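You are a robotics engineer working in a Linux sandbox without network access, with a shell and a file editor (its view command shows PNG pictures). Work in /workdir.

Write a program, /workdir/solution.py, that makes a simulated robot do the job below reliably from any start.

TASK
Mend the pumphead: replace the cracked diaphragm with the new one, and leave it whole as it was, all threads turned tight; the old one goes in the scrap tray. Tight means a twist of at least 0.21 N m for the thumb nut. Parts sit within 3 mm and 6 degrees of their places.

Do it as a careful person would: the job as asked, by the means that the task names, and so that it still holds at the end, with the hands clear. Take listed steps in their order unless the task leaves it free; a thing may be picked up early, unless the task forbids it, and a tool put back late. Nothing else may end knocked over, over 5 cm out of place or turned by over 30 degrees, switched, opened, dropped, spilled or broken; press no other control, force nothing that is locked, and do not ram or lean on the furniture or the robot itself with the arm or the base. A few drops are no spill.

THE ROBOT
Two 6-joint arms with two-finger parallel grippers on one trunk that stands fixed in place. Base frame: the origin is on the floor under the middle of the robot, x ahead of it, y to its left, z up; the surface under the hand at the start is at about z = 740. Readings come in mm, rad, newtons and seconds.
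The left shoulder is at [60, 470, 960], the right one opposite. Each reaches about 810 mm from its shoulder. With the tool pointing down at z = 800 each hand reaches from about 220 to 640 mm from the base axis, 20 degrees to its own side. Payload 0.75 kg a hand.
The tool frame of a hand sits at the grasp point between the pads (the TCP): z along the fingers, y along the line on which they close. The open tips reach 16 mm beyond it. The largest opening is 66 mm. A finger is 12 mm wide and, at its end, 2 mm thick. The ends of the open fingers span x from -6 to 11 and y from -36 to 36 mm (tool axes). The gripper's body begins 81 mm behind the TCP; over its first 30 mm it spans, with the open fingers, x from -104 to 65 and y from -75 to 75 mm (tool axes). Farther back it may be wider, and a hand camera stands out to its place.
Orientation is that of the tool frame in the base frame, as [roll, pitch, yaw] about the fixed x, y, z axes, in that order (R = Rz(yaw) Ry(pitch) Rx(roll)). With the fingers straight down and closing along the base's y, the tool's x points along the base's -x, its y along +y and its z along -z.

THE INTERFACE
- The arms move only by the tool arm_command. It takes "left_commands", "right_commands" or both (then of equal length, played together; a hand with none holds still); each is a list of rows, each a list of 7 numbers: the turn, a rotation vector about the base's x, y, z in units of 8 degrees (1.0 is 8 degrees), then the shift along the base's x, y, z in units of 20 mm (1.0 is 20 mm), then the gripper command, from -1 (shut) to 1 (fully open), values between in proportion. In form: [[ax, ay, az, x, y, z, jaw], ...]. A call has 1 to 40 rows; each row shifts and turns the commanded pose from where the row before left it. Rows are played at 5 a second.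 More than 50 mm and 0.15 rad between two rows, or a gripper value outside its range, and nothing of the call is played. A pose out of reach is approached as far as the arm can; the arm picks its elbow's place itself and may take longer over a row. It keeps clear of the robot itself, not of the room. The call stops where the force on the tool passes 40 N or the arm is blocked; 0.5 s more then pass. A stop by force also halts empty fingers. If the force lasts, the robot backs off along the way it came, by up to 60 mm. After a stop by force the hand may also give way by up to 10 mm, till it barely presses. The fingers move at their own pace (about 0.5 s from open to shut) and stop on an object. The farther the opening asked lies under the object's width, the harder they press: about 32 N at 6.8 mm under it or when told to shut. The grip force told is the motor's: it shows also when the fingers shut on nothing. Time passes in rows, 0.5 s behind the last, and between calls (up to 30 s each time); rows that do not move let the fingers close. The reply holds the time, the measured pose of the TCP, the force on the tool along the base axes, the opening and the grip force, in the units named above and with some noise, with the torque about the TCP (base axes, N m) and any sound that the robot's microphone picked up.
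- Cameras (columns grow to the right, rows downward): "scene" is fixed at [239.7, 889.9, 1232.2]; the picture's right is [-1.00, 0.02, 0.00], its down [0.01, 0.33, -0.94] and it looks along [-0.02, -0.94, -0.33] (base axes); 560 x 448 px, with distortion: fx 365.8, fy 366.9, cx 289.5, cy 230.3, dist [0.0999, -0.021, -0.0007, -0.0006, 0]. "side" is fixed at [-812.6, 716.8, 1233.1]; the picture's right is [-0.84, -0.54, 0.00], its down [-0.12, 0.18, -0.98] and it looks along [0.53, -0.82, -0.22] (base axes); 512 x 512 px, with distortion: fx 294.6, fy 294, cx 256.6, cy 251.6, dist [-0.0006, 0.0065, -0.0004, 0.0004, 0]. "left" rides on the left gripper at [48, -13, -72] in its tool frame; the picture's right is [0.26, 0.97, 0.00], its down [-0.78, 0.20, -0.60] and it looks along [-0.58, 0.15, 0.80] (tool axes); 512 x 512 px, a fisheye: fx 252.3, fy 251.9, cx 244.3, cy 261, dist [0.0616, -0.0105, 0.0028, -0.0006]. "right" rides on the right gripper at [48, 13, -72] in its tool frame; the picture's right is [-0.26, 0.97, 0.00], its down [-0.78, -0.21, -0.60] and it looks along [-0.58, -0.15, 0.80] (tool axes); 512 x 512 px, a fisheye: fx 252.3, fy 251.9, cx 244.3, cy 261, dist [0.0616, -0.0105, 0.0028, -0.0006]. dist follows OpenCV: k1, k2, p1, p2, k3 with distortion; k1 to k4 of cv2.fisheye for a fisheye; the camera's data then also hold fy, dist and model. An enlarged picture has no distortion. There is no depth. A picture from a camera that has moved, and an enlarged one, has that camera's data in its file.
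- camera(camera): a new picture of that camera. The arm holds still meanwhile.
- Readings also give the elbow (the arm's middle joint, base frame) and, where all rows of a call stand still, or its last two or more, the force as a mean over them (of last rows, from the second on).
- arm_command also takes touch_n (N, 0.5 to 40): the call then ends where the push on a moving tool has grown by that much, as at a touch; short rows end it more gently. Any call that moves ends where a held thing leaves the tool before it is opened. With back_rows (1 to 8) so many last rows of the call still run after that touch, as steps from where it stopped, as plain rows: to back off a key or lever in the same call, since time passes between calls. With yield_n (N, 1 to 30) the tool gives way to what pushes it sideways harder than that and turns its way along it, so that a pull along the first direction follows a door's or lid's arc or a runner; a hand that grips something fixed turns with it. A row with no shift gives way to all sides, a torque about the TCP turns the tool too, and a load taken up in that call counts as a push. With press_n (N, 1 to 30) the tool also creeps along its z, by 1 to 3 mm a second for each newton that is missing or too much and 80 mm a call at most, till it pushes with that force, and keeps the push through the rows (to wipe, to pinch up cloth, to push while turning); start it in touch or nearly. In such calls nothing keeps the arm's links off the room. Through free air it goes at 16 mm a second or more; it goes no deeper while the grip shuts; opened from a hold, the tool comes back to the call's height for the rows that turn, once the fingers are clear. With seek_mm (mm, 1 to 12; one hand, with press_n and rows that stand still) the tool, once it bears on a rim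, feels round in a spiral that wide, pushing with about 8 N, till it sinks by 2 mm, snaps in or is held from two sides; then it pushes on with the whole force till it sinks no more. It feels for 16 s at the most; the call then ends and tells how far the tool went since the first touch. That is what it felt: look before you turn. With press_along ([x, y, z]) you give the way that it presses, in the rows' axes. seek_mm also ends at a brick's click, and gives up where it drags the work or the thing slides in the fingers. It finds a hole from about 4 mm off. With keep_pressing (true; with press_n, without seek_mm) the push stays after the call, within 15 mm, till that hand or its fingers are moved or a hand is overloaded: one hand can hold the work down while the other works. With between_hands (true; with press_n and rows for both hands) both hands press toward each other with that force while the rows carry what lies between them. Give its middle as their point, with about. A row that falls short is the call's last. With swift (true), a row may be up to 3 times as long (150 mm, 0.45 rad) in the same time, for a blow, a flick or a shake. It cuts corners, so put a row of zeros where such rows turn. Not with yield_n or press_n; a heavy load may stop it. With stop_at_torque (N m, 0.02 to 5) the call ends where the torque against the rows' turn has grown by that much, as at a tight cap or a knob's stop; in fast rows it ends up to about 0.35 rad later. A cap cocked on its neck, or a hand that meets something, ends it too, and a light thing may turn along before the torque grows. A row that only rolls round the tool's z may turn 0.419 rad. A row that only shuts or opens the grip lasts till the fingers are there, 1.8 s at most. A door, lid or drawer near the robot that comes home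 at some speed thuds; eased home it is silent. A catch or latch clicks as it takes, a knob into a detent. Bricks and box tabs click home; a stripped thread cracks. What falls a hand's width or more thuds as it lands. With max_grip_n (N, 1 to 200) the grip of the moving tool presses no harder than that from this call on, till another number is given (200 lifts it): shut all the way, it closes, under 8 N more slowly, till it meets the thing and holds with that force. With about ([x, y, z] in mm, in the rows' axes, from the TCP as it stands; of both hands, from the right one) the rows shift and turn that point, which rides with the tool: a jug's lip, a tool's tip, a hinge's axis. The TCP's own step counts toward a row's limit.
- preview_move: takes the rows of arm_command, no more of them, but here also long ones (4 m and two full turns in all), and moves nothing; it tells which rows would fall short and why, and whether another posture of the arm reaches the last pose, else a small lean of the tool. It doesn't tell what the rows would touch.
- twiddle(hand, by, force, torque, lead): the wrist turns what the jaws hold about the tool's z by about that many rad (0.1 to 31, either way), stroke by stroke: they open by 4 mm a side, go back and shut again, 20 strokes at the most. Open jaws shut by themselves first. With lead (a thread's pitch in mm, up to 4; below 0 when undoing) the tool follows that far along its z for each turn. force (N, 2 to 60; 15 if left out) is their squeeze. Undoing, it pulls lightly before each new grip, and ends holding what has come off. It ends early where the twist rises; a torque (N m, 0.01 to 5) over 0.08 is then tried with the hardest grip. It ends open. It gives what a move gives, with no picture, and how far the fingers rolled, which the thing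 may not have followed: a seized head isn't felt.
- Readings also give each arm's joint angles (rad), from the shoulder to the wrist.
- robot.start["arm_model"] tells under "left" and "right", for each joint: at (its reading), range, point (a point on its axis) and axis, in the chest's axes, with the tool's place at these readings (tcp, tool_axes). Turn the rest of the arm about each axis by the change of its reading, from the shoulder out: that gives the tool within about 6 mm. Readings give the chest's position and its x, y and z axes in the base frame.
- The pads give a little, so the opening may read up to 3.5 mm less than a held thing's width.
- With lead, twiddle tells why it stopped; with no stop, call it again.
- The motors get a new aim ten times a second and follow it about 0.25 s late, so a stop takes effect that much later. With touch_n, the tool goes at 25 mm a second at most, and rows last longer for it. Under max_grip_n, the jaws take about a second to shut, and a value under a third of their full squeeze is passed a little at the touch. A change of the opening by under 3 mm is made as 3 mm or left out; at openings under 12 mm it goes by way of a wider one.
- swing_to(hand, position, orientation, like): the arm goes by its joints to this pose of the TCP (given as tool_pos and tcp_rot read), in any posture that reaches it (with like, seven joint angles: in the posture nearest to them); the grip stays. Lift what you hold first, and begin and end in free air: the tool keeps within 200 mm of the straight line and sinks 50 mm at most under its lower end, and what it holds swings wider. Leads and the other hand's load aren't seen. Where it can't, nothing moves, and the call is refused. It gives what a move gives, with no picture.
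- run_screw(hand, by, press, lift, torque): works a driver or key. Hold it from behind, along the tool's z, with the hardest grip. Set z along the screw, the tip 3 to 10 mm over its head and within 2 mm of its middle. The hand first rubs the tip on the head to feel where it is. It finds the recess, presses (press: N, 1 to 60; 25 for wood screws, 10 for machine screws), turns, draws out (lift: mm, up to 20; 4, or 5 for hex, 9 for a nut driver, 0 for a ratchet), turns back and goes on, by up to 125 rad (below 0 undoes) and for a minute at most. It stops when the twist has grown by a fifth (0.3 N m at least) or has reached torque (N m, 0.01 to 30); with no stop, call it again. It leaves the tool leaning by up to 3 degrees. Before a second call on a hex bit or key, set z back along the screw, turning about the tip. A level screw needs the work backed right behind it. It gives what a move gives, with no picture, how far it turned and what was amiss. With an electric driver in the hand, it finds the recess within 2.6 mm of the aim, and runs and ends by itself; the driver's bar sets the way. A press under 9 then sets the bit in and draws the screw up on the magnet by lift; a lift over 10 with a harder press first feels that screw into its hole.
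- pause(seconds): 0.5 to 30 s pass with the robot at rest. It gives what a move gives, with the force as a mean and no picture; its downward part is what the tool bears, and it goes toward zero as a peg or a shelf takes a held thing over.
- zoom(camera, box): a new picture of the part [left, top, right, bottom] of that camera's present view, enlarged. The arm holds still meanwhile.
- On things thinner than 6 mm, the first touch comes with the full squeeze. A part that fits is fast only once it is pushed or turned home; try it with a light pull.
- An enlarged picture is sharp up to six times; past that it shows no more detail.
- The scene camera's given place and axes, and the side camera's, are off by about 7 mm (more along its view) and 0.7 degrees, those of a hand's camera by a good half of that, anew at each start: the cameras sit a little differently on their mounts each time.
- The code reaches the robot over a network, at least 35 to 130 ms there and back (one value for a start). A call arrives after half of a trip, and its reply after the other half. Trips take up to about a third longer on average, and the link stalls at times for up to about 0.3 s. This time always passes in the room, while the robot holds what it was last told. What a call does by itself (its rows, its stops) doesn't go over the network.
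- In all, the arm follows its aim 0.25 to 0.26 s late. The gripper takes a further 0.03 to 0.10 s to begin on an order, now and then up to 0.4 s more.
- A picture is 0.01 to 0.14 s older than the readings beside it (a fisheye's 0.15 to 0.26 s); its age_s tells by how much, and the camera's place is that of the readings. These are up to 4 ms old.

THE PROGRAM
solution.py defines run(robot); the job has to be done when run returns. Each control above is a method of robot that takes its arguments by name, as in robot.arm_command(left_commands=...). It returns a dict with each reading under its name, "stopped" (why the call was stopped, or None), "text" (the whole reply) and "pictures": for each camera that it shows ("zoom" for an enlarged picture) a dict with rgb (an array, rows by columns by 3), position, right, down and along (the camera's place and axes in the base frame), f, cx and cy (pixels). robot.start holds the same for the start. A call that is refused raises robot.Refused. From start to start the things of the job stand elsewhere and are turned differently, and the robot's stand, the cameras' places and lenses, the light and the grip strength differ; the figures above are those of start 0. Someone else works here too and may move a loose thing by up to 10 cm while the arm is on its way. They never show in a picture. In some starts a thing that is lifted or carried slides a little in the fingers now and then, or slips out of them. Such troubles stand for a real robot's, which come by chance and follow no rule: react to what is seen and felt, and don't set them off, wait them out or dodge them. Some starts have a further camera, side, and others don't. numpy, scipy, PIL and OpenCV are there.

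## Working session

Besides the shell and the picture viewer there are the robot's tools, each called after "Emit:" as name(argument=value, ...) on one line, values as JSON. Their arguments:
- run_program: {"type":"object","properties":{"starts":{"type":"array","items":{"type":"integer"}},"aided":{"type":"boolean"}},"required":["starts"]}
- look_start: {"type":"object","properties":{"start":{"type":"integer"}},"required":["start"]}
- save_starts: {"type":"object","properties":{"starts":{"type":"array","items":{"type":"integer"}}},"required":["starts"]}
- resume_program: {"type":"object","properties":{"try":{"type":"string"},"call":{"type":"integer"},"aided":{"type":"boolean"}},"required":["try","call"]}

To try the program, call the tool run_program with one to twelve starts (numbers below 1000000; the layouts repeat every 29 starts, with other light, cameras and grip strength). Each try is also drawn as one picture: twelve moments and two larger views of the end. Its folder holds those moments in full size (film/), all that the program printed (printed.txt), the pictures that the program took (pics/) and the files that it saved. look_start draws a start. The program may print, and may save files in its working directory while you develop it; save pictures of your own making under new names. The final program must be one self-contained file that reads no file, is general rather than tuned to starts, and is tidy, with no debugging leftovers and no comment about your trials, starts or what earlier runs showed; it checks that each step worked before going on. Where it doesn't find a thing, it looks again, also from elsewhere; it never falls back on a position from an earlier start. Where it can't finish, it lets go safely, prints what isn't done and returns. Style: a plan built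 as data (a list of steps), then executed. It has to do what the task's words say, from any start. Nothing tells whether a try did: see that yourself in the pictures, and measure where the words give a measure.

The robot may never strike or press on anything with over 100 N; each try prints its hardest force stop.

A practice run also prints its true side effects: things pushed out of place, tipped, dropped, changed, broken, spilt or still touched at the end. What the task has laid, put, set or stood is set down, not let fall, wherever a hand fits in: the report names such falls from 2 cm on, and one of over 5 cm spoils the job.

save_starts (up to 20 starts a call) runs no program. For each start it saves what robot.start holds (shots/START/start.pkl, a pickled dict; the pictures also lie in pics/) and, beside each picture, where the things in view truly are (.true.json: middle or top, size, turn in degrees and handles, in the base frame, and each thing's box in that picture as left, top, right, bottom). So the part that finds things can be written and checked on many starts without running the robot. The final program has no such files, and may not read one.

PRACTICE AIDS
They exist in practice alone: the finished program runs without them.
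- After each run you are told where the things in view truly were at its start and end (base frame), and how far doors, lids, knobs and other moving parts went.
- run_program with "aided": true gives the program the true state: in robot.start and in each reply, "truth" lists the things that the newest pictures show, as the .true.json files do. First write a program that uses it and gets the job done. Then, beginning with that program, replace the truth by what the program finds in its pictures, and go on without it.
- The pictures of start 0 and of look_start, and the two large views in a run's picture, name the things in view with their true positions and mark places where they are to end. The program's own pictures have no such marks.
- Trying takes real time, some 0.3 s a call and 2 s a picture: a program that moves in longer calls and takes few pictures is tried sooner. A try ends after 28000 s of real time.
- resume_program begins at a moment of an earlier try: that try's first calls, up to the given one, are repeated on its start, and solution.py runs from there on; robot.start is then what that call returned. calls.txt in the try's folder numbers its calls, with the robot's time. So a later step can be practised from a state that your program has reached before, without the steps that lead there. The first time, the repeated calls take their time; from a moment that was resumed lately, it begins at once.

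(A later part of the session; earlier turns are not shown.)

```bash
cd /workdir/dev; ls; wc -l head.py vis.py things.py arm.py job.py devrun.py log.py; cat mk.sh; cat head.py; cat devrun.py; cat log.py
```

```text
arm.py
devrun.py
dims.py
e1.py
e10.py
e2.py
e3.py
e4.py
e5.py
e6.py
e7.py
e8.py
e9.py
ed.py
head.py
job.py
kin.py
lib.py
lib0.py
log.py
mk.sh
mke.sh
model.py
model2.py
mp.py
nt.sh
ov.py
rd.py
rj.py
rk.py
rl.py
rm.py
sh.py
t1.py
t10.py
t11.py
t12.py
t13.py
t2.py
t20.py
t21.py
t3.py
t30.py
t31.py
t32.py
t33.py
t34.py
t4.py
t5.py
t6.py
t7.py
t8.py
t9.py
tb.sh
things.py
tr.py
util.py
vis.py
   12 head.py
  318 vis.py
  171 things.py
  303 arm.py
  751 job.py
   38 devrun.py
   31 log.py
 1624 total
#!/bin/bash
# mk.sh [run step [last]]
cd /workdir/dev
cat log.py head.py vis.py things.py arm.py job.py > lib.py
cp lib.py ../solution.py
if [ -n "$2" ]; then echo "RESUME=('$1',$2)"; grep "=== STEP $2 " ../runs/$1/notes.txt >&2; else echo "RESUME=None"; fi >> ../solution.py
echo "LAST=${3:-99}" >> ../solution.py
sed "s/\${TRIES}/${TRIES:-2}/" devrun.py | tee -a ../solution.py >> lib.py
python3 -c "import lib"
"""Mends the pump head: takes it apart, swaps the cracked diaphragm for the new one and builds it up again."""

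import functools
import itertools
from dataclasses import dataclass

import cv2
import numpy as np
from scipy import ndimage
from scipy.optimize import least_squares
from scipy.spatial import ConvexHull
from scipy.spatial.transform import Rotation


SHAPES={k:v for k,v in globals().items() if isinstance(v,Shape)}
def dump(job):
    d={k:v for k,v in vars(job).items() if k not in('arms','parts','views','troubles')}
    d['arms']=[{k:(v.name if isinstance(v,Part) else v) for k,v in vars(a).items() if k!='robot'} for a in job.arms]
    d['parts']={n:{k:(v.side if isinstance(v,Arm) else v) for k,v in vars(p).items() if k!='shape'} for n,p in job.parts.items()}; d['origin']=ORIGIN[0]; d['start']={k:v for k,v in START[0].items()}
    return d
def restore(job,d):
    d=copy.deepcopy(d); ORIGIN[0]=d.pop('origin'); d.pop('start')
    for q,p in zip(job.parts.values(),d.pop('parts').values()): p.pop('name'); vars(q).update(p)
    for a,s in zip(job.arms,d.pop('arms')): 
        if s['axes'][5]@s['tool'][:3,2]>0:
            s['axes'][5]*=-1; s['zero'][5]*=-1; s['q'][5]*=-1; s['errors'][11]*=-1
            for v in s['pump_views']:
                if v[0] is not s['q']: v[0][5]*=-1
        vars(a).update(s); a.part=a.part and job.parts[a.part]
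    vars(job).update(d)
    for p in job.parts.values(): p.arm={a.side:a for a in job.arms}.get(p.arm)
START=[None]
ATTEMPTS=int('${TRIES}')
def run(robot):
    robot=Log(robot); first=0; t0=time.time()
    if RESUME:
        first,state=RESUME[1],pickle.load(open(f'/workdir/runs/{RESUME[0]}/state{RESUME[1]}.pkl','rb')); robot.start=state['start']
    elif truth('head cover'): ORIGIN[0]=np.r_[truth('head cover')[0][0][:2],740]
    START[0]=dict(robot.start); START[0]['pictures']={k:v for k,v in robot.start['pictures'].items() if k in('left','right')}
    job=Job(robot)
    if RESUME: restore(job,state)
    for k,step in list(enumerate(PLAN))[first:LAST]:
        pickle.dump(dump(job),open(f'state{k}.pkl','wb')); note('=== STEP',k,step[0],step[2],round(time.time()-t0),round(time.process_time()))
        try:
            if 'carry_out' in globals():
                if not carry_out(job,step): print('GAVE UP',step[0],step[2]); return
            else: step[1](job,*([job.parts[step[2]]] if step[2] else []))
        except Exception as e:
            note(traceback.format_exc()); print('FAILED',step[0],step[2],repr(e)); return
    note('=== END',round(time.time()-t0),round(time.process_time())); print('DONE')
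import numpy as np, pickle, cv2, time
class Log:
    def __init__(s,robot):
        s.r=robot; s.start=robot.start; s.Refused=robot.Refused; s.f=open('log.pkl','wb'); s.t=open('notes.txt','w'); s.n=0; s.truth=[]; s.put('start',{},robot.start)
        global LOG; LOG=s
    def put(s,name,kw,r):
        q=dict(r); q['pictures']={c:{**{k:v for k,v in p.items() if k!='rgb'},'png':cv2.imencode('.png',p['rgb'])[1]} for c,p in r.get('pictures',{}).items()}
        pickle.dump((s.n,name,kw,q),s.f); s.f.flush()
        if r.get('truth'): s.truth=r['truth']
        extra=[l for l in r['text'].split('\n') if not l.startswith(('left_','right_','chest','time','stops so far','stopped')) and 'joints allow' not in l]
        if name not in('camera','zoom') and (extra or r['stopped']): note('  >>',name,{k:v for k,v in kw.items() if 'commands' not in k},r['stopped'],extra)
    def __getattr__(s,name):
        def f(**kw):
            r=getattr(s.r,name)(**kw); s.n+=1; s.put(name,kw,r); return r
        return f
LOG=None
np.set_printoptions(precision=2,suppress=True,linewidth=200)
def note(*a):
    if LOG: print(LOG.n,*[round(float(x),2) if isinstance(x,(float,np.floating)) else x for x in a],file=LOG.t,flush=True)
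def keep(name,obj):
    if LOG: pickle.dump((LOG.n,name,None,obj),LOG.f)
def truth(name):
    return [(t['centre'],t['yaw'],t['tilt']) for t in LOG.truth if name in t['name'] and 'centre' in t]
import sys,copy,traceback
D=np.r_[1,1,1,57.3,57.3,57.3]
def WHO(): return sys._getframe(2).f_code.co_name+'<'+sys._getframe(3).f_code.co_name
ORIGIN=[None]
def TRUE(part):
    if ORIGIN[0] is None: return ''
    n='nut' if 'nut' in part.name else part.name
    return 'true '+' '.join(f'{np.rint(np.array(c)-ORIGIN[0]).astype(int)} y{y:.0f} t{t}' for c,y,t in truth(n))
```

```bash
cd /workdir/dev; sed -n 1,420p job.py
```

```text
# ---------------------------------------------------------------- the workplace

STROKE = 2.8  # rad of wrist roll to either side
THREAD_RUN = 7.5  # mm that a nut rises before it is free
TIGHT = 0.33  # N m as read: the 0.21 asked for, the wrist's own friction and a margin
SEARCH = [0.4 * np.sqrt(max(k - 2, 0)) * np.array([np.cos(2.4 * k), np.sin(2.4 * k), 0]) for k in range(28)]


@dataclass(eq=False)
class Part:
    """A loose part: its seat on the pump, the height at which it enters that, and how it is gripped."""
    name: str
    shape: Shape
    seat: np.ndarray
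    entry: float
    width: float
    grip_height: float
    pads: tuple
    roll: float = 0.0
    seated: bool = True
    astray: bool = False
    place: np.ndarray = None
    berth: np.ndarray = None
    arm: Arm = None

    def __post_init__(self):
        self.nominal = self.seat[2, 3]

    @property
    def round(self):
        return self.shape.turns == 1

    @property
    def opening(self):
        return min(round(self.width) + 14, 66)

    def grasp(self, pitch=0.0, turn=0.0, shift=0.0):
        """The tool's pose in the part's frame; the fingers close along the part's x, unless turned."""
        R = rot(UP * turn) @ np.array([[0, 1, 0], [1, 0, 0], [0, 0, -1]]) @ rot([0, pitch, 0])
        return frame([0, shift, self.grip_height + 4 * abs(pitch)], R) @ frame(-np.array(self.pads))

    def squared(self, held):
        """Its pose in the tool's frame, once the pads have centred it and turned it square to them."""
        x, z = np.array([0, 1 if self.round else np.sign(held[1, 0]), 0]), unit(held[:3, 2] * [1, 0, 1])
        middle = apply(held, UP * self.grip_height) * [1, 0, 1]
        return frame(middle, np.array([x, np.cross(z, x), z]).T) @ frame(-UP * self.grip_height)

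    def footprint(self):
        """Points on the bench under the part and the open fingers."""
        cells = GRID[::2, ::2].reshape(-1, 2)
        cells = cells[np.linalg.norm(cells, axis=1) < 80]
        near = np.min([s.distance(np.insert(cells, 2, 11, axis=1)) for s in self.shape.solids], axis=0) < 3
        return cells[near | (np.linalg.norm(cells, axis=1) < self.opening / 2 + 6)]


def cell(points):
    """The grid's indices at these places."""
    return tuple(np.moveaxis(np.clip(np.rint(points[..., :2] / CELL) + len(GRID) // 2, 0, len(GRID) - 1).astype(int), -1, 0))


def joined(cells, known):
    """Those of the cells that hang together with the known ones."""
    patches = ndimage.label(cells)[0]
    return cells & (np.bincount(patches[known], minlength=patches.max() + 1) > 30)[patches]


def level(T):
    return frame(T[:3, 3], rot(UP * np.arctan2(T[1, 0], T[0, 0])))


def standing(pump):
    """The pump's pose, set level on the bench with its head where it was seen."""
    return frame(apply(pump, UP * 100) * [1, 1, 0], level(pump)[:3, :3])


class Workplace:
    """What is known of the bench and of the things on it, and the looking that keeps it up to date."""

    def __init__(self, robot):
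        self.troubles = (Trouble, robot.Refused)
        self.arms = [Arm(robot, "left"), Arm(robot, "right")]
        self.pump, self.tray = np.eye(4), None
        self.views, self.blocked = [], []
        self.bare = self.heights = None
        self.parts = {part.name: part for part in [
            Part("motor-side nut", NUT, frame([0, STUDS[1], 130]), STUD_TOP, 29, 11.5, (0.3, 0, 10.5)),
            Part("outer nut", NUT, frame([0, STUDS[0], 130]), STUD_TOP, 29, 11.5, (0.3, 0, 10.5)),
            Part("head cover", COVER, frame(UP * 114), STUD_TOP, 56, 8, (3.5, 0, 12)),
            Part("valve plate", PLATE, frame(UP * 94), STUD_TOP, 56, 9, (3.5, 0, 12)),
            Part("cracked diaphragm", OLD_DIAPHRAGM, frame(UP * 81), 91, 20, 19.5, (3.5, 0, 12), np.pi / 2),
            Part("new diaphragm", NEW_DIAPHRAGM, frame(UP * 81), 91, 20, 19.5, (3.5, 0, 12), np.pi / 2, seated=False)]}

    def things(self, but=None):
        """The solids and poses of all that stands on the bench, but for a part and those that sit above it."""
        parts = [(p.shape.solids, p.place) for p in self.parts.values()
                 if p is not but and p.place is not None and not (but and p.seated and p.nominal > but.nominal)]
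        return [(PUMP, self.pump)] + parts + ([] if self.tray is None else [(TRAY_WALLS, self.tray)])

    def use(self, arm):
        for other in self.arms:
            if other is not arm:
                other.go_home()
        return arm

    def nearest(self, T):
        return min(self.arms, key=lambda arm: arm.distance(T))

    def find_pump(self):
        for roll, y, arm in itertools.product((0, 1.3, -1.3, 2.6), (60, 220), self.arms):
            T = self.use(arm).upright([400, y * arm.outward, 300], roll)
            arm.move(frame(T[:3, 3], rot(0.45 * unit(np.cross(UP, arm.shoulder - T[:3, 3]))) @ T[:3, :3]))
            for fit in arm.look(check_mount=True).search(WHOLE_PUMP, spread=(20, 20, 20, 4, 4, 8)):
                note("pump", fit.share, fit.count, twist(fit.place) * D)  # dev
                if fit.share > 0.72 and fit.count > 150:
                    return standing(fit.place)
        raise Trouble("the pump is not in sight")

    def get_bearings(self, arm):
        """Look at the pump from several sides, to learn where this hand truly is."""
        toward = unit(self.use(arm).shoulder * [1, 1, 0])
        for back, aside, height, roll in ((150, 0, 250, 0), (40, 0, 215, 1), (130, 90, 205, 0.5), (130, -90, 205, -0.5),
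                                          (40, 0, 215, -1), (20, 0, 230, -2.6), (20, 0, 230, 2.6)):
            arm.move(arm.lookout(toward * back + np.cross(UP, toward) * aside + UP * height, roll))
            view = arm.look(check_mount=True)
            rough = len(arm.pump_views) < 2
            fit = view.fit(WHOLE_PUMP.solids, view.roughly(WHOLE_PUMP.solids, self.pump),
                           (20, 20, 20, 4, 4, 5) if rough else (6, 6, 6, 1, 1, 1), reaches=(14, 10, 8, 6, 4, 2.5, 2))
            note("bearings", arm.side, fit.share, fit.count, twist(fit.place) * D)  # dev
            if fit.share > 0.62 and fit.count > 100:
                arm.pump_views.append((arm.q, fit.pose, fit.trust(0.5, 0.002)))
                arm.calibrate()
                self.views.append(View(view.pic, arm.pose @ arm.mount, view.hand))
        note(arm.errors[18:] * D, np.degrees(arm.errors[6:12]))  # dev
        require(len(arm.pump_views) >= 4 and arm.finger_views, f"the {arm.side} hand could not get its bearings")

    def map_bench(self):
        """Where the bench is bare, and how tall the things behind the pump may be that hide it."""
        gap = PUMP[0].distance(np.insert(GRID, 2, 8, axis=-1))
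        beside = (gap > 15) & (gap < 50)
        bare = joined(sum(joined(view.plain_cells(), beside) for view in self.views) >= 2, beside)
        columns = beside.any(0) & bare.any(0)
        require(columns.any(), "no free bench is in sight")
        bare[:int(np.median(bare[:, columns].argmax(0)))] = False
        self.bare = bare
        tray = TRAY.solids[0].distance(apply(inv(self.tray), np.insert(GRID, 2, 8, axis=-1)))
        behind = GRID @ self.arms[0].base[:2, 0] > 0
        depth = CELL * ndimage.distance_transform_edt(~self.bare & behind & (gap > 30) & (tray > 20))
        self.heights = np.where(depth > 28, np.minimum(2.5 * depth, 270), 0)

    def survey(self):
        """Find the pump, the scrap tray, the new diaphragm and the free bench."""
        self.views = []
        for arm in self.arms:
            arm.stand, arm.pump_views = frame(-UP * BENCH_HEIGHT), []
            arm.errors[:18] = 0
            arm.go_home()
        pump = self.find_pump()
        for arm in self.arms:
            arm.stand = inv(pump) @ arm.stand
        for arm in sorted(self.arms, key=lambda arm: -arm.distance(self.pump)):
            self.get_bearings(arm)
        for part in self.parts.values():
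            part.place = part.seat if part.seated else None
        self.tray = self.seek(TRAY, "scrap tray", self.pump, self.views)
        new = self.parts["new diaphragm"]
        new.place = self.seek(new.shape, new.name, self.pump, self.views)
        self.map_bench()

    def look_over(self, T, roll=0.0, height=TRAVEL_HEIGHT):
        arm = self.use(self.nearest(T))
        arm.travel(arm.lookout(np.r_[T[:2, 3], height], roll))
        if arm.jaw < 1 and not arm.part:
            arm.grip(66)
        return arm.look()

    def check_pump(self):
        """Look whether the pump has been shifted, and follow it if so."""
        seated = [part for part in self.parts.values() if part.seated]
        solids = PUMP + [solid.moved(part.seat[:3, 3]) for part in seated for solid in part.shape.solids]
        for roll in (0, 1.3, -1.3, 2.6):
            view = self.look_over(self.pump, roll, 260)
            guesses = [self.pump] + [view.roughly(solids, spun(self.pump, a)) for a in np.linspace(-0.5, 0.5, 7)]
            fit = best_fit(view.fit(solids, T, (20, 20, 10, 3, 3, 6), reaches=(14, 10, 8, 6, 4, 2.5, 2)) for T in guesses)
            note("check pump", fit.share, fit.count, twist(fit.place) * D)  # dev
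            if fit.share > 0.62 and fit.count > 100:
                shift = standing(fit.place) @ inv(self.pump)
                if np.abs(twist(shift) * [1, 1, 1, 60, 60, 60]).max() > 2:
                    self.pump = shift @ self.pump
                    for part in seated:
                        part.place = shift @ part.place
                return
        raise Trouble("the pump is not in sight")

    def seek(self, shape, name, near, views=(), floors=(0,), but=None):
        """Find a thing in these views, else from more and more places; a look from right above must confirm it."""
        def lookouts():
            yield from views
            for radius, count in ((0, 2), (130, 4), (270, 6)):
                for k in range(count):
                    angle = 2 * np.pi * k / count
                    yield self.look_over(frame(near[:3, 3] + rot(UP * angle) @ [0, radius, 0]), 2.2 * (k % 2))

        others = self.things(but)
        ruled_out = [T[:3, 3] for solids, T in others if solids is shape.solids]
        for view in lookouts():
            for floor in floors:
                for fit in view.search(shape, floor, others):
                    note("seen", name, fit.share, fit.count, fit.place[:3, 3], tilt(fit.place))  # dev
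                    if fit.share > 0.68 and all(np.linalg.norm(fit.place[:3, 3] - p) > 15 for p in ruled_out):
                        for again in self.look_over(fit.place).search(shape, floor, others):
                            note("again", name, again.share, again.count, again.place[:3, 3], tilt(again.place))  # dev
                            if again.share > 0.62 and np.linalg.norm((again.place - fit.place)[:3, 3]) < 20:
                                return again.place
                        ruled_out.append(fit.place[:3, 3])
        raise Trouble(f"the {name} is not in sight")

    def locate(self, part):
        """Find a part that has gone astray: at its seat, if it was last near that, else anywhere."""
        last, seat, place = part.place, self.pump @ part.seat, None
        if np.linalg.norm((last - seat)[:2, 3]) < 60:
            view = self.look_over(seat)
            fit = best_fit(view.fit(part.shape.solids, raised(seat, height), (6, 6, 6, 6, 6, 6), self.things(part))
                           for height in np.linspace(0, part.entry - part.nominal, 5))
            note("at seat?", part.name, fit.share, fit.count, fit.place[:3, 3], tilt(fit.place), TRUE(part))  # dev
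            place = fit.place if fit.share > 0.62 and fit.count > 20 else None
        if place is None:
            place = self.seek(part.shape, part.name, last, floors=(0, part.nominal), but=part)
        part.place = place if place[:3, 0] @ last[:3, 0] > 0 else spun(place, np.pi)
        part.seated, part.astray = np.linalg.norm((place - seat)[:2, 3]) < 3.5 and tilt(place) < 8, False

    def sight(self, arm, part):
        """Take a close look at a part where it is thought to be."""
        view = arm.look()
        lean = 0.7 if part.seated else 6 if tilt(part.place) > 8 else 2
        guess = level(part.place) if part.seated else part.place
        solids, others = part.shape.solids, self.things(part)
        if part.seated and part.shape.sunk:
            solids, others = part.shape.sunk, [(STUD_SOLIDS, self.pump)]
        fit = view.fit(solids, guess, (5, 5, 4, lean, lean, 3), others, reaches=(14, 10, 6, 4, 2.5, 2))
        note("sight", part.name, fit.share, fit.count, fit.place[:3, 3], tilt(fit.place), TRUE(part))  # dev
        part.astray = fit.share < (0.33 if part.seated else 0.5) or fit.count < 20
        require(not part.astray, f"the {part.name} is not where it was")
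        part.place = fit.place

    def sight_held(self, arm, margin=0.08):
        """See whether the part has slid in the fingers: a new pose must fit better by the margin. Gives its pose."""
        part, view = arm.part, arm.look()
        require(arm.opening > part.width - 6, f"the {part.name} slipped out of the fingers")
        middle = frame(UP * part.grip_height)
        fit_from = functools.partial(view.fit, [solid.moved(-middle[:3, 3]) for solid in part.shape.solids],
                                     spread=(0.3, 2, 2, 4, 0.5, 0.3), others=self.things(), either_way=True)
        kept = fit_from(arm.pose @ arm.held @ middle, spread=[0.1] * 6, reaches=(2.5, 2))
        guess = arm.pose @ part.squared(arm.held) @ middle
        fit = fit_from(guess)
        if fit.share < 0.7:
            fit = best_fit(fit_from(guess @ motion(np.array([0, y, z, pitch, 0, 0])))
                           for y, z, pitch in itertools.product((0, -5, 5), (0, -4), (0, -0.2, 0.2)))
        before = arm.held  # dev
        if fit.share > max(0.5, kept.share + margin):
            arm.held = inv(arm.pose) @ fit.place @ inv(middle)
        note("held", part.name, kept.share, fit.share, fit.count, "" if before is arm.held else twist(inv(before @ middle) @ arm.held @ middle) * D, "at", (arm.pose @ arm.held)[:3, 3], tilt(arm.pose @ arm.held), TRUE(part))  # dev
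        return arm.pose @ arm.held

    def cost(self, arm, T, part, rise=20):
        """How awkward it is for the hand to be at this pose and to rise from it; infinite if it can't."""
        if not (arm.reaches(T, part.opening) and arm.stretch(raised(T, rise)) < STRETCH - 2):
            return np.inf
        local = hand_points(part.opening)
        points, margin = apply(T, local), np.minimum(0.5 + 0.12 * (16 - local[:, 2]), 10)
        room = points[:, 2]
        for solids, place in self.things(part):
            if np.linalg.norm((place - T)[:2, 3]) < (320 if solids is PUMP else 215):
                inside = apply(inv(place), points)
                room = np.min([room] + [solid.distance(inside) for solid in solids], axis=0)
        if (room < margin).any():
            return np.inf
        setbacks = sum(np.abs((T - other)[:3] * [35, 35, 35, 1]).max() < 15 for other in self.blocked)
        return (3 * max((self.heights[cell(points)] - points[:, 2]).max(), 0) + 8 * max(2 - (room / margin).min(), 0)
                + 0.3 * max(arm.stretch(raised(T, rise)) - 570, 0) + 2 * abs(abs(arm.joints_for(T)[5]) - part.roll)
                + 20 * setbacks)

    def easiest(self, arm, part, place, grasp, rise=20):
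        """The least cost of holding the part at a place, and its pose then: a round part may be spun."""
        options = [spun(place, a) for a in np.arange(24) * np.pi / 12] if part.round else [place]
        return min(((self.cost(arm, T @ grasp, part, rise), T) for T in options), key=lambda option: option[0])

    def spots(self, part, arms):
        """Free places on the bench for the part within reach of these arms, the best first."""
        bare = self.bare.copy()
        for other in self.parts.values():
            place = other.berth if other.seated else other.place
            if other is not part and place is not None and place[2, 3] < 8:
                taken = np.ones_like(bare)
                taken[cell(apply(place, np.insert(other.footprint(), 2, 11, axis=1)))] = False
                bare &= CELL * ndimage.distance_transform_edt(taken) > (22 if other.shape is NEW_DIAPHRAGM else 8)
        room = CELL * ndimage.distance_transform_edt(np.pad(bare, 1))[1:-1, 1:-1]
        places = GRID[::4, ::4][room[::4, ::4] > 25]
        reach = np.array([np.linalg.norm(places - arm.shoulder[:2], axis=1) for arm in arms])
        effort = 0.1 * np.linalg.norm(places, axis=1) + 0.4 * (np.maximum(reach - 550, 0) + np.maximum(300 - reach, 0)).sum(0)
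        options = []
        for angle in [0] if part.round else np.arange(-5, 7) * np.pi / 6:
            R = rot(UP * angle)
            clear = room[cell(places[:, None] + part.footprint() @ R[:2, :2].T)].min(1)
            options += [(e - 1.5 * min(c, 22) + 3 * abs(angle), frame([*p, 0], R))
                        for p, e, c, r in zip(places, effort, clear, reach.max(0)) if c > 5 and r < 592]
        spots = []
        for _, T in sorted(options, key=lambda option: option[0]):
            if all(np.abs((T - other)[:3] * [150, 150, 150, 1]).max() > 15 for other in spots):
                spots.append(T)
                yield T
        cover = self.parts["head cover"]
        under = cover.berth if cover.seated else cover.place
        if part.shape is PLATE and under is not None:
            yield raised(level(under), 16)

    def find_berth(self, part, arm, grasp, takers=()):
        """Where the arm can lay the part down with this grasp and the takers can get at it; None if nowhere."""
        for limit in (25, 150):
            for spot in self.spots(part, [arm, *takers]):
                cost, place = self.easiest(arm, part, spot, grasp)
                if cost < limit and all(any(self.easiest(taker, part, spot, part.grasp(turn=turn))[0] < limit
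                                            for turn in (0, np.pi)) for taker in takers):
                    note("spot", part.name, arm.side, cost, twist(place) * D)  # dev
                    return place
        return None


# ---------------------------------------------------------------- the work

class Job(Workplace):
    def choose(self, part, arms, place=None, rise=20):
        """The best arm and pose to grip the part with, such that it can be laid at the place; None if there's none."""
        pitches = np.radians([0, 9, -9, 18, -18, 28, -28] if part.round else [0, 7, -7, 14, -14])
        turns, shifts = [0] if part.round else [0, np.pi], [0] if part.round or place is not None else [0, 20, -20, 38, -38]
        if part.shape is NUT and place is not None:
            pitches, place = [0], None
        best, least = None, np.inf
        for shift, arm, pitch, turn in itertools.product(shifts, arms, pitches, turns):
            grasp, cost = part.grasp(pitch, turn, shift), 30 * abs(pitch) + 2 * abs(shift)
            if cost < least:
                taking, T = self.easiest(arm, part, part.place, grasp, self.way_out(part) if part.seated else 20)
                cost += taking
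            if cost < least and place is not None:
                cost += self.easiest(arm, part, place, grasp, rise)[0]
            if cost < least:
                best, least = (arm, inv(part.place) @ T @ grasp), cost
        note("choose", part.name, least, best and (best[0].side, tilt(-best[1]), best[0].joints_for(part.place @ best[1])[5]))  # dev
        return best

    def reserve(self, part):
        """Give the part an arm and a berth on the bench; a diaphragm may have to change hands there."""
        arms = sorted(self.arms, key=lambda arm: arm.distance(part.seat))
        for arm in arms[:1] if part.round else arms:
            choice = self.choose(part, [arm])
            if choice:
                part.berth = self.find_berth(part, *choice, arms[1:] if part.shape is OLD_DIAPHRAGM else ())
                if part.berth is not None:
                    part.arm = arm
                    return True
        return False

    def share_out(self):
        """Before anything comes off, make sure that there is room for all of it."""
        *nuts, cover, plate, old, _ = self.parts.values()
        for order in ([old, cover, *nuts, plate], [cover, old, *nuts, plate], [cover, *nuts, plate]):
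            for part in self.parts.values():
                part.arm, part.berth = self.nearest(part.seat), None
            if all(self.reserve(part) for part in order):
                return
        raise Trouble("there is no room for the parts")

    @staticmethod
    def way_out(part):
        return part.entry - part.nominal + 11

    def close_on(self, arm, part, force=200):
        arm.grip(0, force)
        require(abs(arm.opening - part.width) < 4, f"the fingers missed the {part.name}")

    def note_seat(self, arm, part):
        """Remember where this very hand finds the gripped part seated."""
        self.sight(arm, part)
        seen = inv(self.pump) @ part.place
        if part.shape is NUT:
            part.seat = frame([*seen[:2, 3], part.nominal])
        elif abs(seen[2, 3] - part.nominal) < 2:
            part.seat = frame(seen[:3, 3]) if part.round else seen

    def take(self, arm, part):
        """The part is in the fingers now."""
        arm.part, arm.held = part, part.squared(inv(arm.pose) @ part.place)
        part.place, part.seated = None, False

    def let_go(self, arm):
        part = arm.part
        part.place, arm.part = arm.pose @ arm.held, None
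        arm.grip(part.opening)

    def pick(self, arm, part, grasp):
        """Grip the part, looking at it again on the way down, and lift it clear."""
        def approach(height):
            return arm.leaned(part.place @ raised(grasp, height), STRETCH)

        self.use(arm).travel(arm.leaned(raised(approach(20), 30)))
        arm.grip(part.opening if part.seated else min(part.opening + 10, 66))
        for height in (22, 14):
            self.sight(arm, part)
            arm.move(approach(height), step=6)
        arm.grip(part.opening)
        arm.settle(approach(14), across=1, height=2)
        self.blocked.append(approach(0))
        arm.move(approach(1), step=SLOW)
        require((arm.pose - approach(0))[2, 3] < 6, f"something keeps the hand from the {part.name}")
        arm.settle(approach(0), across=0.8, height=1.2, angle=1)
        self.close_on(arm, part)
        self.blocked.pop()
        rise = self.way_out(part) if part.seated else 20
        if part.seated:
```

```bash
cd /workdir/dev; sed -n 420,760p job.py
```

```text
        if part.seated:
            self.note_seat(arm, part)
        self.take(arm, part)
        self.draw_up(arm, rise)

    def draw_up(self, arm, rise):
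        """Lift the part in short pulls; wherever it binds, ease it back and try beside that."""
        top = raised(arm.pose, rise + 2)
        for offset in SEARCH[2:]:
            while arm.press(frame(offset) @ raised(top, min((arm.pose - top)[2, 3] + 14, 0)), step=2.5) < 8:
                if (top - arm.pose)[2, 3] < 8:
                    self.sight_held(arm, -1)
                    return
            note("binds", (top - arm.pose)[:3, 3], arm.force)  # dev
            arm.press(raised(arm.pose, -3))
        raise Trouble(f"the {arm.part.name} does not come up")

    def fetch(self, part, arms, place, rise=20):
        """Get the part into one of these hands so that it can be laid at the place, by way of the bench if need be."""
        for _ in range(3):
            choice = self.choose(part, arms, place, rise)
            if choice:
                self.pick(choice[0], part, choice[1])
                return choice[0]
            choice = self.choose(part, self.arms)
            require(choice, f"no hand can get at the {part.name}")
            self.pick(choice[0], part, choice[1])
            self.put_aside(choice[0], [arms[0] if len(arms) == 1 else self.nearest(place)])
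        raise Trouble(f"the {part.name} could not be handed over")

    def set_down(self, arm, place):
        """Lower the part till it rests at the place, and let go; tells whether the place was free."""
        part = arm.part
        arm.travel(arm.leaned(raised(place, 50) @ inv(arm.held)))
        self.sight_held(arm)
        arm.move(arm.leaned(raised(place, 32) @ inv(arm.held), STRETCH), step=5)
        for height in (17, 6):
            arm.press(raised(place, height) @ inv(arm.held))
            if self.sight_held(arm)[2, 3] > place[2, 3] + height + 6:
                arm.press(raised(arm.pose, 30), step=5)
                return False
        arm.settle(raised(place, 5) @ inv(arm.held), across=2, height=2, angle=1.5, tries=3)
        for depth in (1.5, 4, 6.5):
            short = arm.press(raised(place, -depth) @ inv(arm.held))
            note("down", depth, (arm.pose @ arm.held)[:3, 3], arm.force)  # dev
            if short > 2:
                break
        self.let_go(arm)
        arm.press(raised(arm.pose, 40), step=5)
        self.sight(arm, part)
        return True

    def put_aside(self, arm, takers=()):
        """Set the held part down on free bench, where the takers reach it too."""
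        place = self.find_berth(arm.part, arm, inv(arm.held), takers)
        if place is None:
            for part in self.parts.values():
                part.berth = None
            raise Trouble(f"there is no room for the {arm.part.name}")
        if not self.set_down(arm, place):
            self.bare &= np.linalg.norm(GRID - place[:2, 3], axis=2) > 30
            raise Trouble("something lies in the way")

    def take_off(self, part):
        """Lift a part off the pump and lay it on the bench."""
        if part.place[2, 3] > 50:
            self.put_aside(self.fetch(part, [part.arm], None))
        part.berth = None

    def scrap(self, part):
        """Lay the part in the scrap tray."""
        if not self.in_tray(part):
            tray, self.tray = self.tray, None
            self.tray = self.seek(TRAY, "scrap tray", tray)
            place = raised(frame(self.tray[:3, 3] * [1, 1, 0]), TRAY_FLOOR)
            arm = self.fetch(part, self.arms, place, 30)
            self.parts["new diaphragm"].seat = part.seat
            arm.travel(arm.lookout(np.r_[place[:2, 3], TRAVEL_HEIGHT]))
            for fit in arm.look().search(TRAY)[:1]:
                self.tray, place = fit.place, frame([*fit.place[:2, 3], TRAY_FLOOR])
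            cost, place = self.easiest(arm, part, place, inv(arm.held))
            require(cost < np.inf and self.set_down(arm, place), "the scrap tray is out of reach")
            require(self.in_tray(part), f"the {part.name} is not in the tray")

    def in_tray(self, part):
        return (np.abs(apply(inv(self.tray) @ part.place, UP * 12) - UP * 15) < (35, 27, 12)).all()

    def feel_in(self, arm, seat):
        """Lower the part to its seat in short steps; wherever it catches, lift it a little and try beside that."""
        def holding_at(height):
            return frame(centre + SEARCH[misses] + UP * height) @ seat @ inv(arm.held)

        part, misses, entered = arm.part, 0, None
        centre = 0.4 * unit((arm.shoulder - seat[:3, 3]) * [1, 1, 0])
        mouth = caught = deepest = part.entry - part.nominal
        while misses < len(SEARCH):
            if caught > mouth - 9:
                caught = mouth
                arm.move(arm.leaned(holding_at(mouth + 11), STRETCH), step=3, free=not misses)
                self.sight_held(arm)
                require(self.cost(arm, holding_at(0), part, mouth + 4) < np.inf, f"the {part.name} sits badly in the fingers")
                arm.move(holding_at(mouth + 5.5), step=SLOW, relax=False)
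            else:
                arm.press(holding_at(caught + 4))
            note("peck", part.name, misses, "before", (arm.pose @ arm.held - seat)[:3, 3], np.degrees(rotvec(arm.pose @ inv(holding_at(0)))))  # dev
            for depth in (3.5, *range(6, 60, 5)):
                if arm.press(holding_at(max(caught - depth, -4.5))) > min(0.63 * depth, 3.3) or depth > caught + 4.5:
                    break
            seen = inv(seat) @ self.sight_held(arm)
            note("  after", depth, (arm.pose @ arm.held - seat)[:3, 3], arm.force)  # dev
            caught = seen[2, 3]
            if caught < (1.1 if part.round else 2) and tilt(seen) < 4:
                return
            if caught < deepest - 5:
                entered = SEARCH[misses] if entered is None else entered
                deepest, misses = caught, 0
            if entered is not None:
                centre = entered - 0.7 * (seat[:3, :3] @ seen[:3, 3] * [1, 1, 0] - entered)
            misses += 1
        raise Trouble(f"the {part.name} does not go in")

    def put_in(self, part):
        """Bring a part to its seat on the pump and press it home."""
        if not part.seated:
            rise = self.way_out(part)
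            arm = self.fetch(part, [part.arm], self.pump @ part.seat, rise)
            cost, seat = self.easiest(arm, part, self.pump @ part.seat, inv(arm.held), rise)
            require(cost < np.inf, f"the {part.name} sits badly in the fingers")
            arm.travel(arm.leaned(raised(seat, STUD_TOP + 22 - seat[2, 3]) @ inv(arm.held)))
            self.sight_held(arm)
            arm.move(arm.leaned(raised(seat, rise + 5) @ inv(arm.held), STRETCH), step=4)
            self.feel_in(arm, seat)
            self.let_go(arm)
            part.seated = True
            arm.press(raised(arm.pose, 25), step=4)
            self.check_seated(arm, part)

    def check_seated(self, arm, part):
        self.sight(arm, part)
        off = inv(self.pump @ part.seat) @ part.place
        require(np.linalg.norm(off[:3, 3]) < 2.8 and tilt(off) < 4, f"the {part.name} is not in its place")

    def over_nut(self, arm, nut, position, roll):
        """The pose at which the wrist rolls a nut that stands at this position."""
        T = arm.upright(position + UP * nut.grip_height, roll) @ frame(-np.array(nut.pads))
        T = arm.leaned(T, STRETCH - 2)
        return spun(T, arm.joints_for(T)[5] - roll)

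    def reach_nut(self, arm, nut, roll):
        """Bring the open fingers down round a nut on its stud."""
        self.use(arm).travel(self.over_nut(arm, nut, nut.place[:3, 3] + UP * 40, roll))
        arm.grip(nut.opening)
        for height in (20, 14):
            self.sight(arm, nut)
            arm.move(self.over_nut(arm, nut, nut.place[:3, 3] + UP * height, roll), step=5)
        arm.settle(self.over_nut(arm, nut, nut.place[:3, 3] + UP * 14, roll), across=1.2, height=2, angle=1.5)
        arm.move(self.over_nut(arm, nut, nut.place[:3, 3] + UP, roll), step=SLOW)

    def grip_nut(self, arm, nut, roll, force):
        """Open, roll back and take a new hold of a nut on its stud; gives its height."""
        if np.linalg.norm((arm.pose - self.over_nut(arm, nut, nut.place[:3, 3], roll))[:3, 3]) > 12:
            self.reach_nut(arm, nut, roll)
        else:
            arm.grip(nut.opening)
            arm.roll_to(roll)
        self.sight(arm, nut)
        arm.settle(self.over_nut(arm, nut, nut.place[:3, 3], roll), across=0.9, height=1.2, angle=1.2)
        self.close_on(arm, nut, force)
        return nut.place[2, 3]

    def comes_up(self, arm, nut):
        """Pull lightly at the gripped nut, which has just been seen; if it holds, go back."""
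        start, before = arm.pose, nut.place
        for height in (5, 8):
            if arm.press(raised(start, height)) + height > 4:
                break
        nut.place = raised(before, (arm.pose - start)[2, 3] / 2)
        self.sight(arm, nut)
        note("pull", arm.pose[2, 3] - start[2, 3], nut.place[2, 3] - before[2, 3], arm.force)  # dev
        if nut.place[2, 3] > before[2, 3] + 2.5:
            return True
        arm.press(start)
        return False

    def lift_nut(self, arm, nut):
        self.take(arm, nut)
        arm.grip(0)
        self.draw_up(arm, 25)

    def unscrew(self, nut):
        """Turn a nut off its stud and lay it on the bench."""
        if nut.seated:
            arm = nut.arm
            for stroke in range(14):
                height = self.grip_nut(arm, nut, -STROKE, 200 if stroke == 0 else 14)
                arm.roll_to(STROKE)
                if height > nut.nominal + THREAD_RUN - 3:
                    self.note_seat(arm, nut)
                    if self.comes_up(arm, nut):
                        break
            else:
                raise Trouble(f"the {nut.name} does not come off")
            self.lift_nut(arm, nut)
            self.put_aside(arm)
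        self.take_off(nut)

    def stand_on_stud(self, arm, nut, offset):
        """Stand the nut on the tip of its stud, and keep pressing it lightly."""
        def holding_at(height):
            T = self.over_nut(arm, nut, tip + UP * height, STROKE)
            return frame(tip + UP * height - (T @ arm.held)[:3, 3]) @ T

        tip = (self.pump @ nut.seat)[:3, 3] + offset + UP * THREAD_RUN
        if not arm.part:
            self.fetch(nut, [arm], frame(tip))
        arm.travel(holding_at(25))
        for _ in range(10):
            arm.move(holding_at(12), step=3)
            self.sight_held(arm)
            require(tilt(-arm.held) < 4 and abs(arm.held[0, 3]) < 3, f"the {nut.name} sits badly in the fingers")
            arm.move(holding_at(6.5), step=SLOW, relax=False)
            note("over tip", (arm.pose @ arm.held)[:3, 3] - tip)  # dev
            if np.linalg.norm((arm.pose @ arm.held)[:2, 3] - tip[:2]) < 2:
                arm.press(holding_at(-3))
                seen = self.sight_held(arm)
                note("stand", offset, seen[:3, 3] - tip, arm.force)  # dev
                if np.linalg.norm(seen[:2, 3] - tip[:2]) < 1.5 and seen[2, 3] < tip[2] + 2.5 and tilt(-arm.held) < 5:
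                    arm.part, nut.place, nut.seated = None, seen, True
                    arm.grip(0, 14)
                    return
                arm.press(holding_at(10))
        raise Trouble(f"the {nut.name} does not get onto its stud")

    def tighten(self, arm, nut):
        """Turn the nut by small steps with the hardest grip; tells whether it got tight."""
        self.grip_nut(arm, nut, 0.5, 200)
        torques = []
        for step in range(40):
            arm.roll(-0.015)
            torques.append(arm.torque)
            twist_held = sum(torques[-3:]) / 3
            if twist_held > TIGHT or (step > 7 and twist_held < 0.1):
                break
        note("tight", np.array(torques), (arm.q - arm.unchain(arm.aim))[5] * 1e3)  # dev
        return twist_held > TIGHT or np.median(torques[-20:]) > TIGHT - 0.06

    def leave_nut(self, arm, nut):
        arm.grip(nut.opening)
        arm.press(raised(arm.pose, 22), step=4)

    def screw_on(self, nut):
        """Put a nut on its stud, run it down with a light grip and turn it tight."""
        arm = nut.arm
        for offset in SEARCH[2:]:
            if nut.seated:
                self.grip_nut(arm, nut, STROKE, 8)
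            else:
                self.stand_on_stud(arm, nut, offset)
            height = nut.place[2, 3] - nut.nominal
            loose = arm.roll_to(-STROKE, 0.36 if 3 < height < THREAD_RUN - 1 else 0.16, stop_at_torque=0.09)
            note("ran", height, loose, arm.torque)  # dev
            if not loose or height < 0.5:
                self.leave_nut(arm, nut)
                arm.go_home()
                if height < 3 and self.tighten(arm, nut):
                    self.leave_nut(arm, nut)
                    return self.check_seated(arm, nut)
            elif height > THREAD_RUN - 1:
                self.sight(arm, nut)
                if self.comes_up(arm, nut):
                    self.lift_nut(arm, nut)
        raise Trouble(f"the {nut.name} does not get tight")

    def stand_clear(self):
        for arm in self.arms:
            arm.go_home()

    def free_hands(self):
        """Lift the hands out of the work, lay down what they still hold and take them away."""
        for arm in sorted(self.arms, key=lambda arm: arm.at_home):
            if arm.part and arm.opening < arm.part.width - 6:
                arm.part.astray = True
                self.let_go(arm)
            elif not arm.part and arm.jaw < -0.9:
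                arm.grip(min(arm.opening + 12, 66))
            arm.press(raised(arm.pose, np.clip(TRAVEL_HEIGHT - arm.pose[2, 3], 0, 60)), step=2.5)
            arm.go_home()
            if arm.part:
                self.put_aside(arm, [arm])
                arm.go_home()

    def recover(self):
        """After a failed attempt: free the hands, and find what has been shifted or has gone astray."""
        self.free_hands()
        if self.bare is not None:
            self.check_pump()
            for part in self.parts.values():
                if part.astray:
                    self.locate(part)


PLAN = [
    ("look over", Job.survey, "bench"),
    ("share out", Job.share_out, "free room"),
    ("unscrew", Job.unscrew, "motor-side nut"),
    ("unscrew", Job.unscrew, "outer nut"),
    ("lift off", Job.take_off, "head cover"),
    ("lift off", Job.take_off, "valve plate"),
    ("scrap", Job.scrap, "cracked diaphragm"),
    ("put in", Job.put_in, "new diaphragm"),
    ("put back", Job.put_in, "valve plate"),
    ("put back", Job.put_in, "head cover"),
    ("screw on", Job.screw_on, "outer nut"),
    ("screw on", Job.screw_on, "motor-side nut"),
    ("take away", Job.stand_clear, "hands"),
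]
ATTEMPTS = 6


def carry_out(job, step):
    """Do one step of the plan, setting things straight and trying again after any trouble; tells whether it is done."""
    verb, action, name = step
    for attempt in range(ATTEMPTS):
        try:
            if attempt:
                job.recover()
            action(job, *([job.parts[name]] if name in job.parts else []))
            return True
        except job.troubles as trouble:
            note(traceback.format_exc(-4))  # dev
            print(f"Trouble while trying to {verb} the {name}: {trouble}.")
    return False
```

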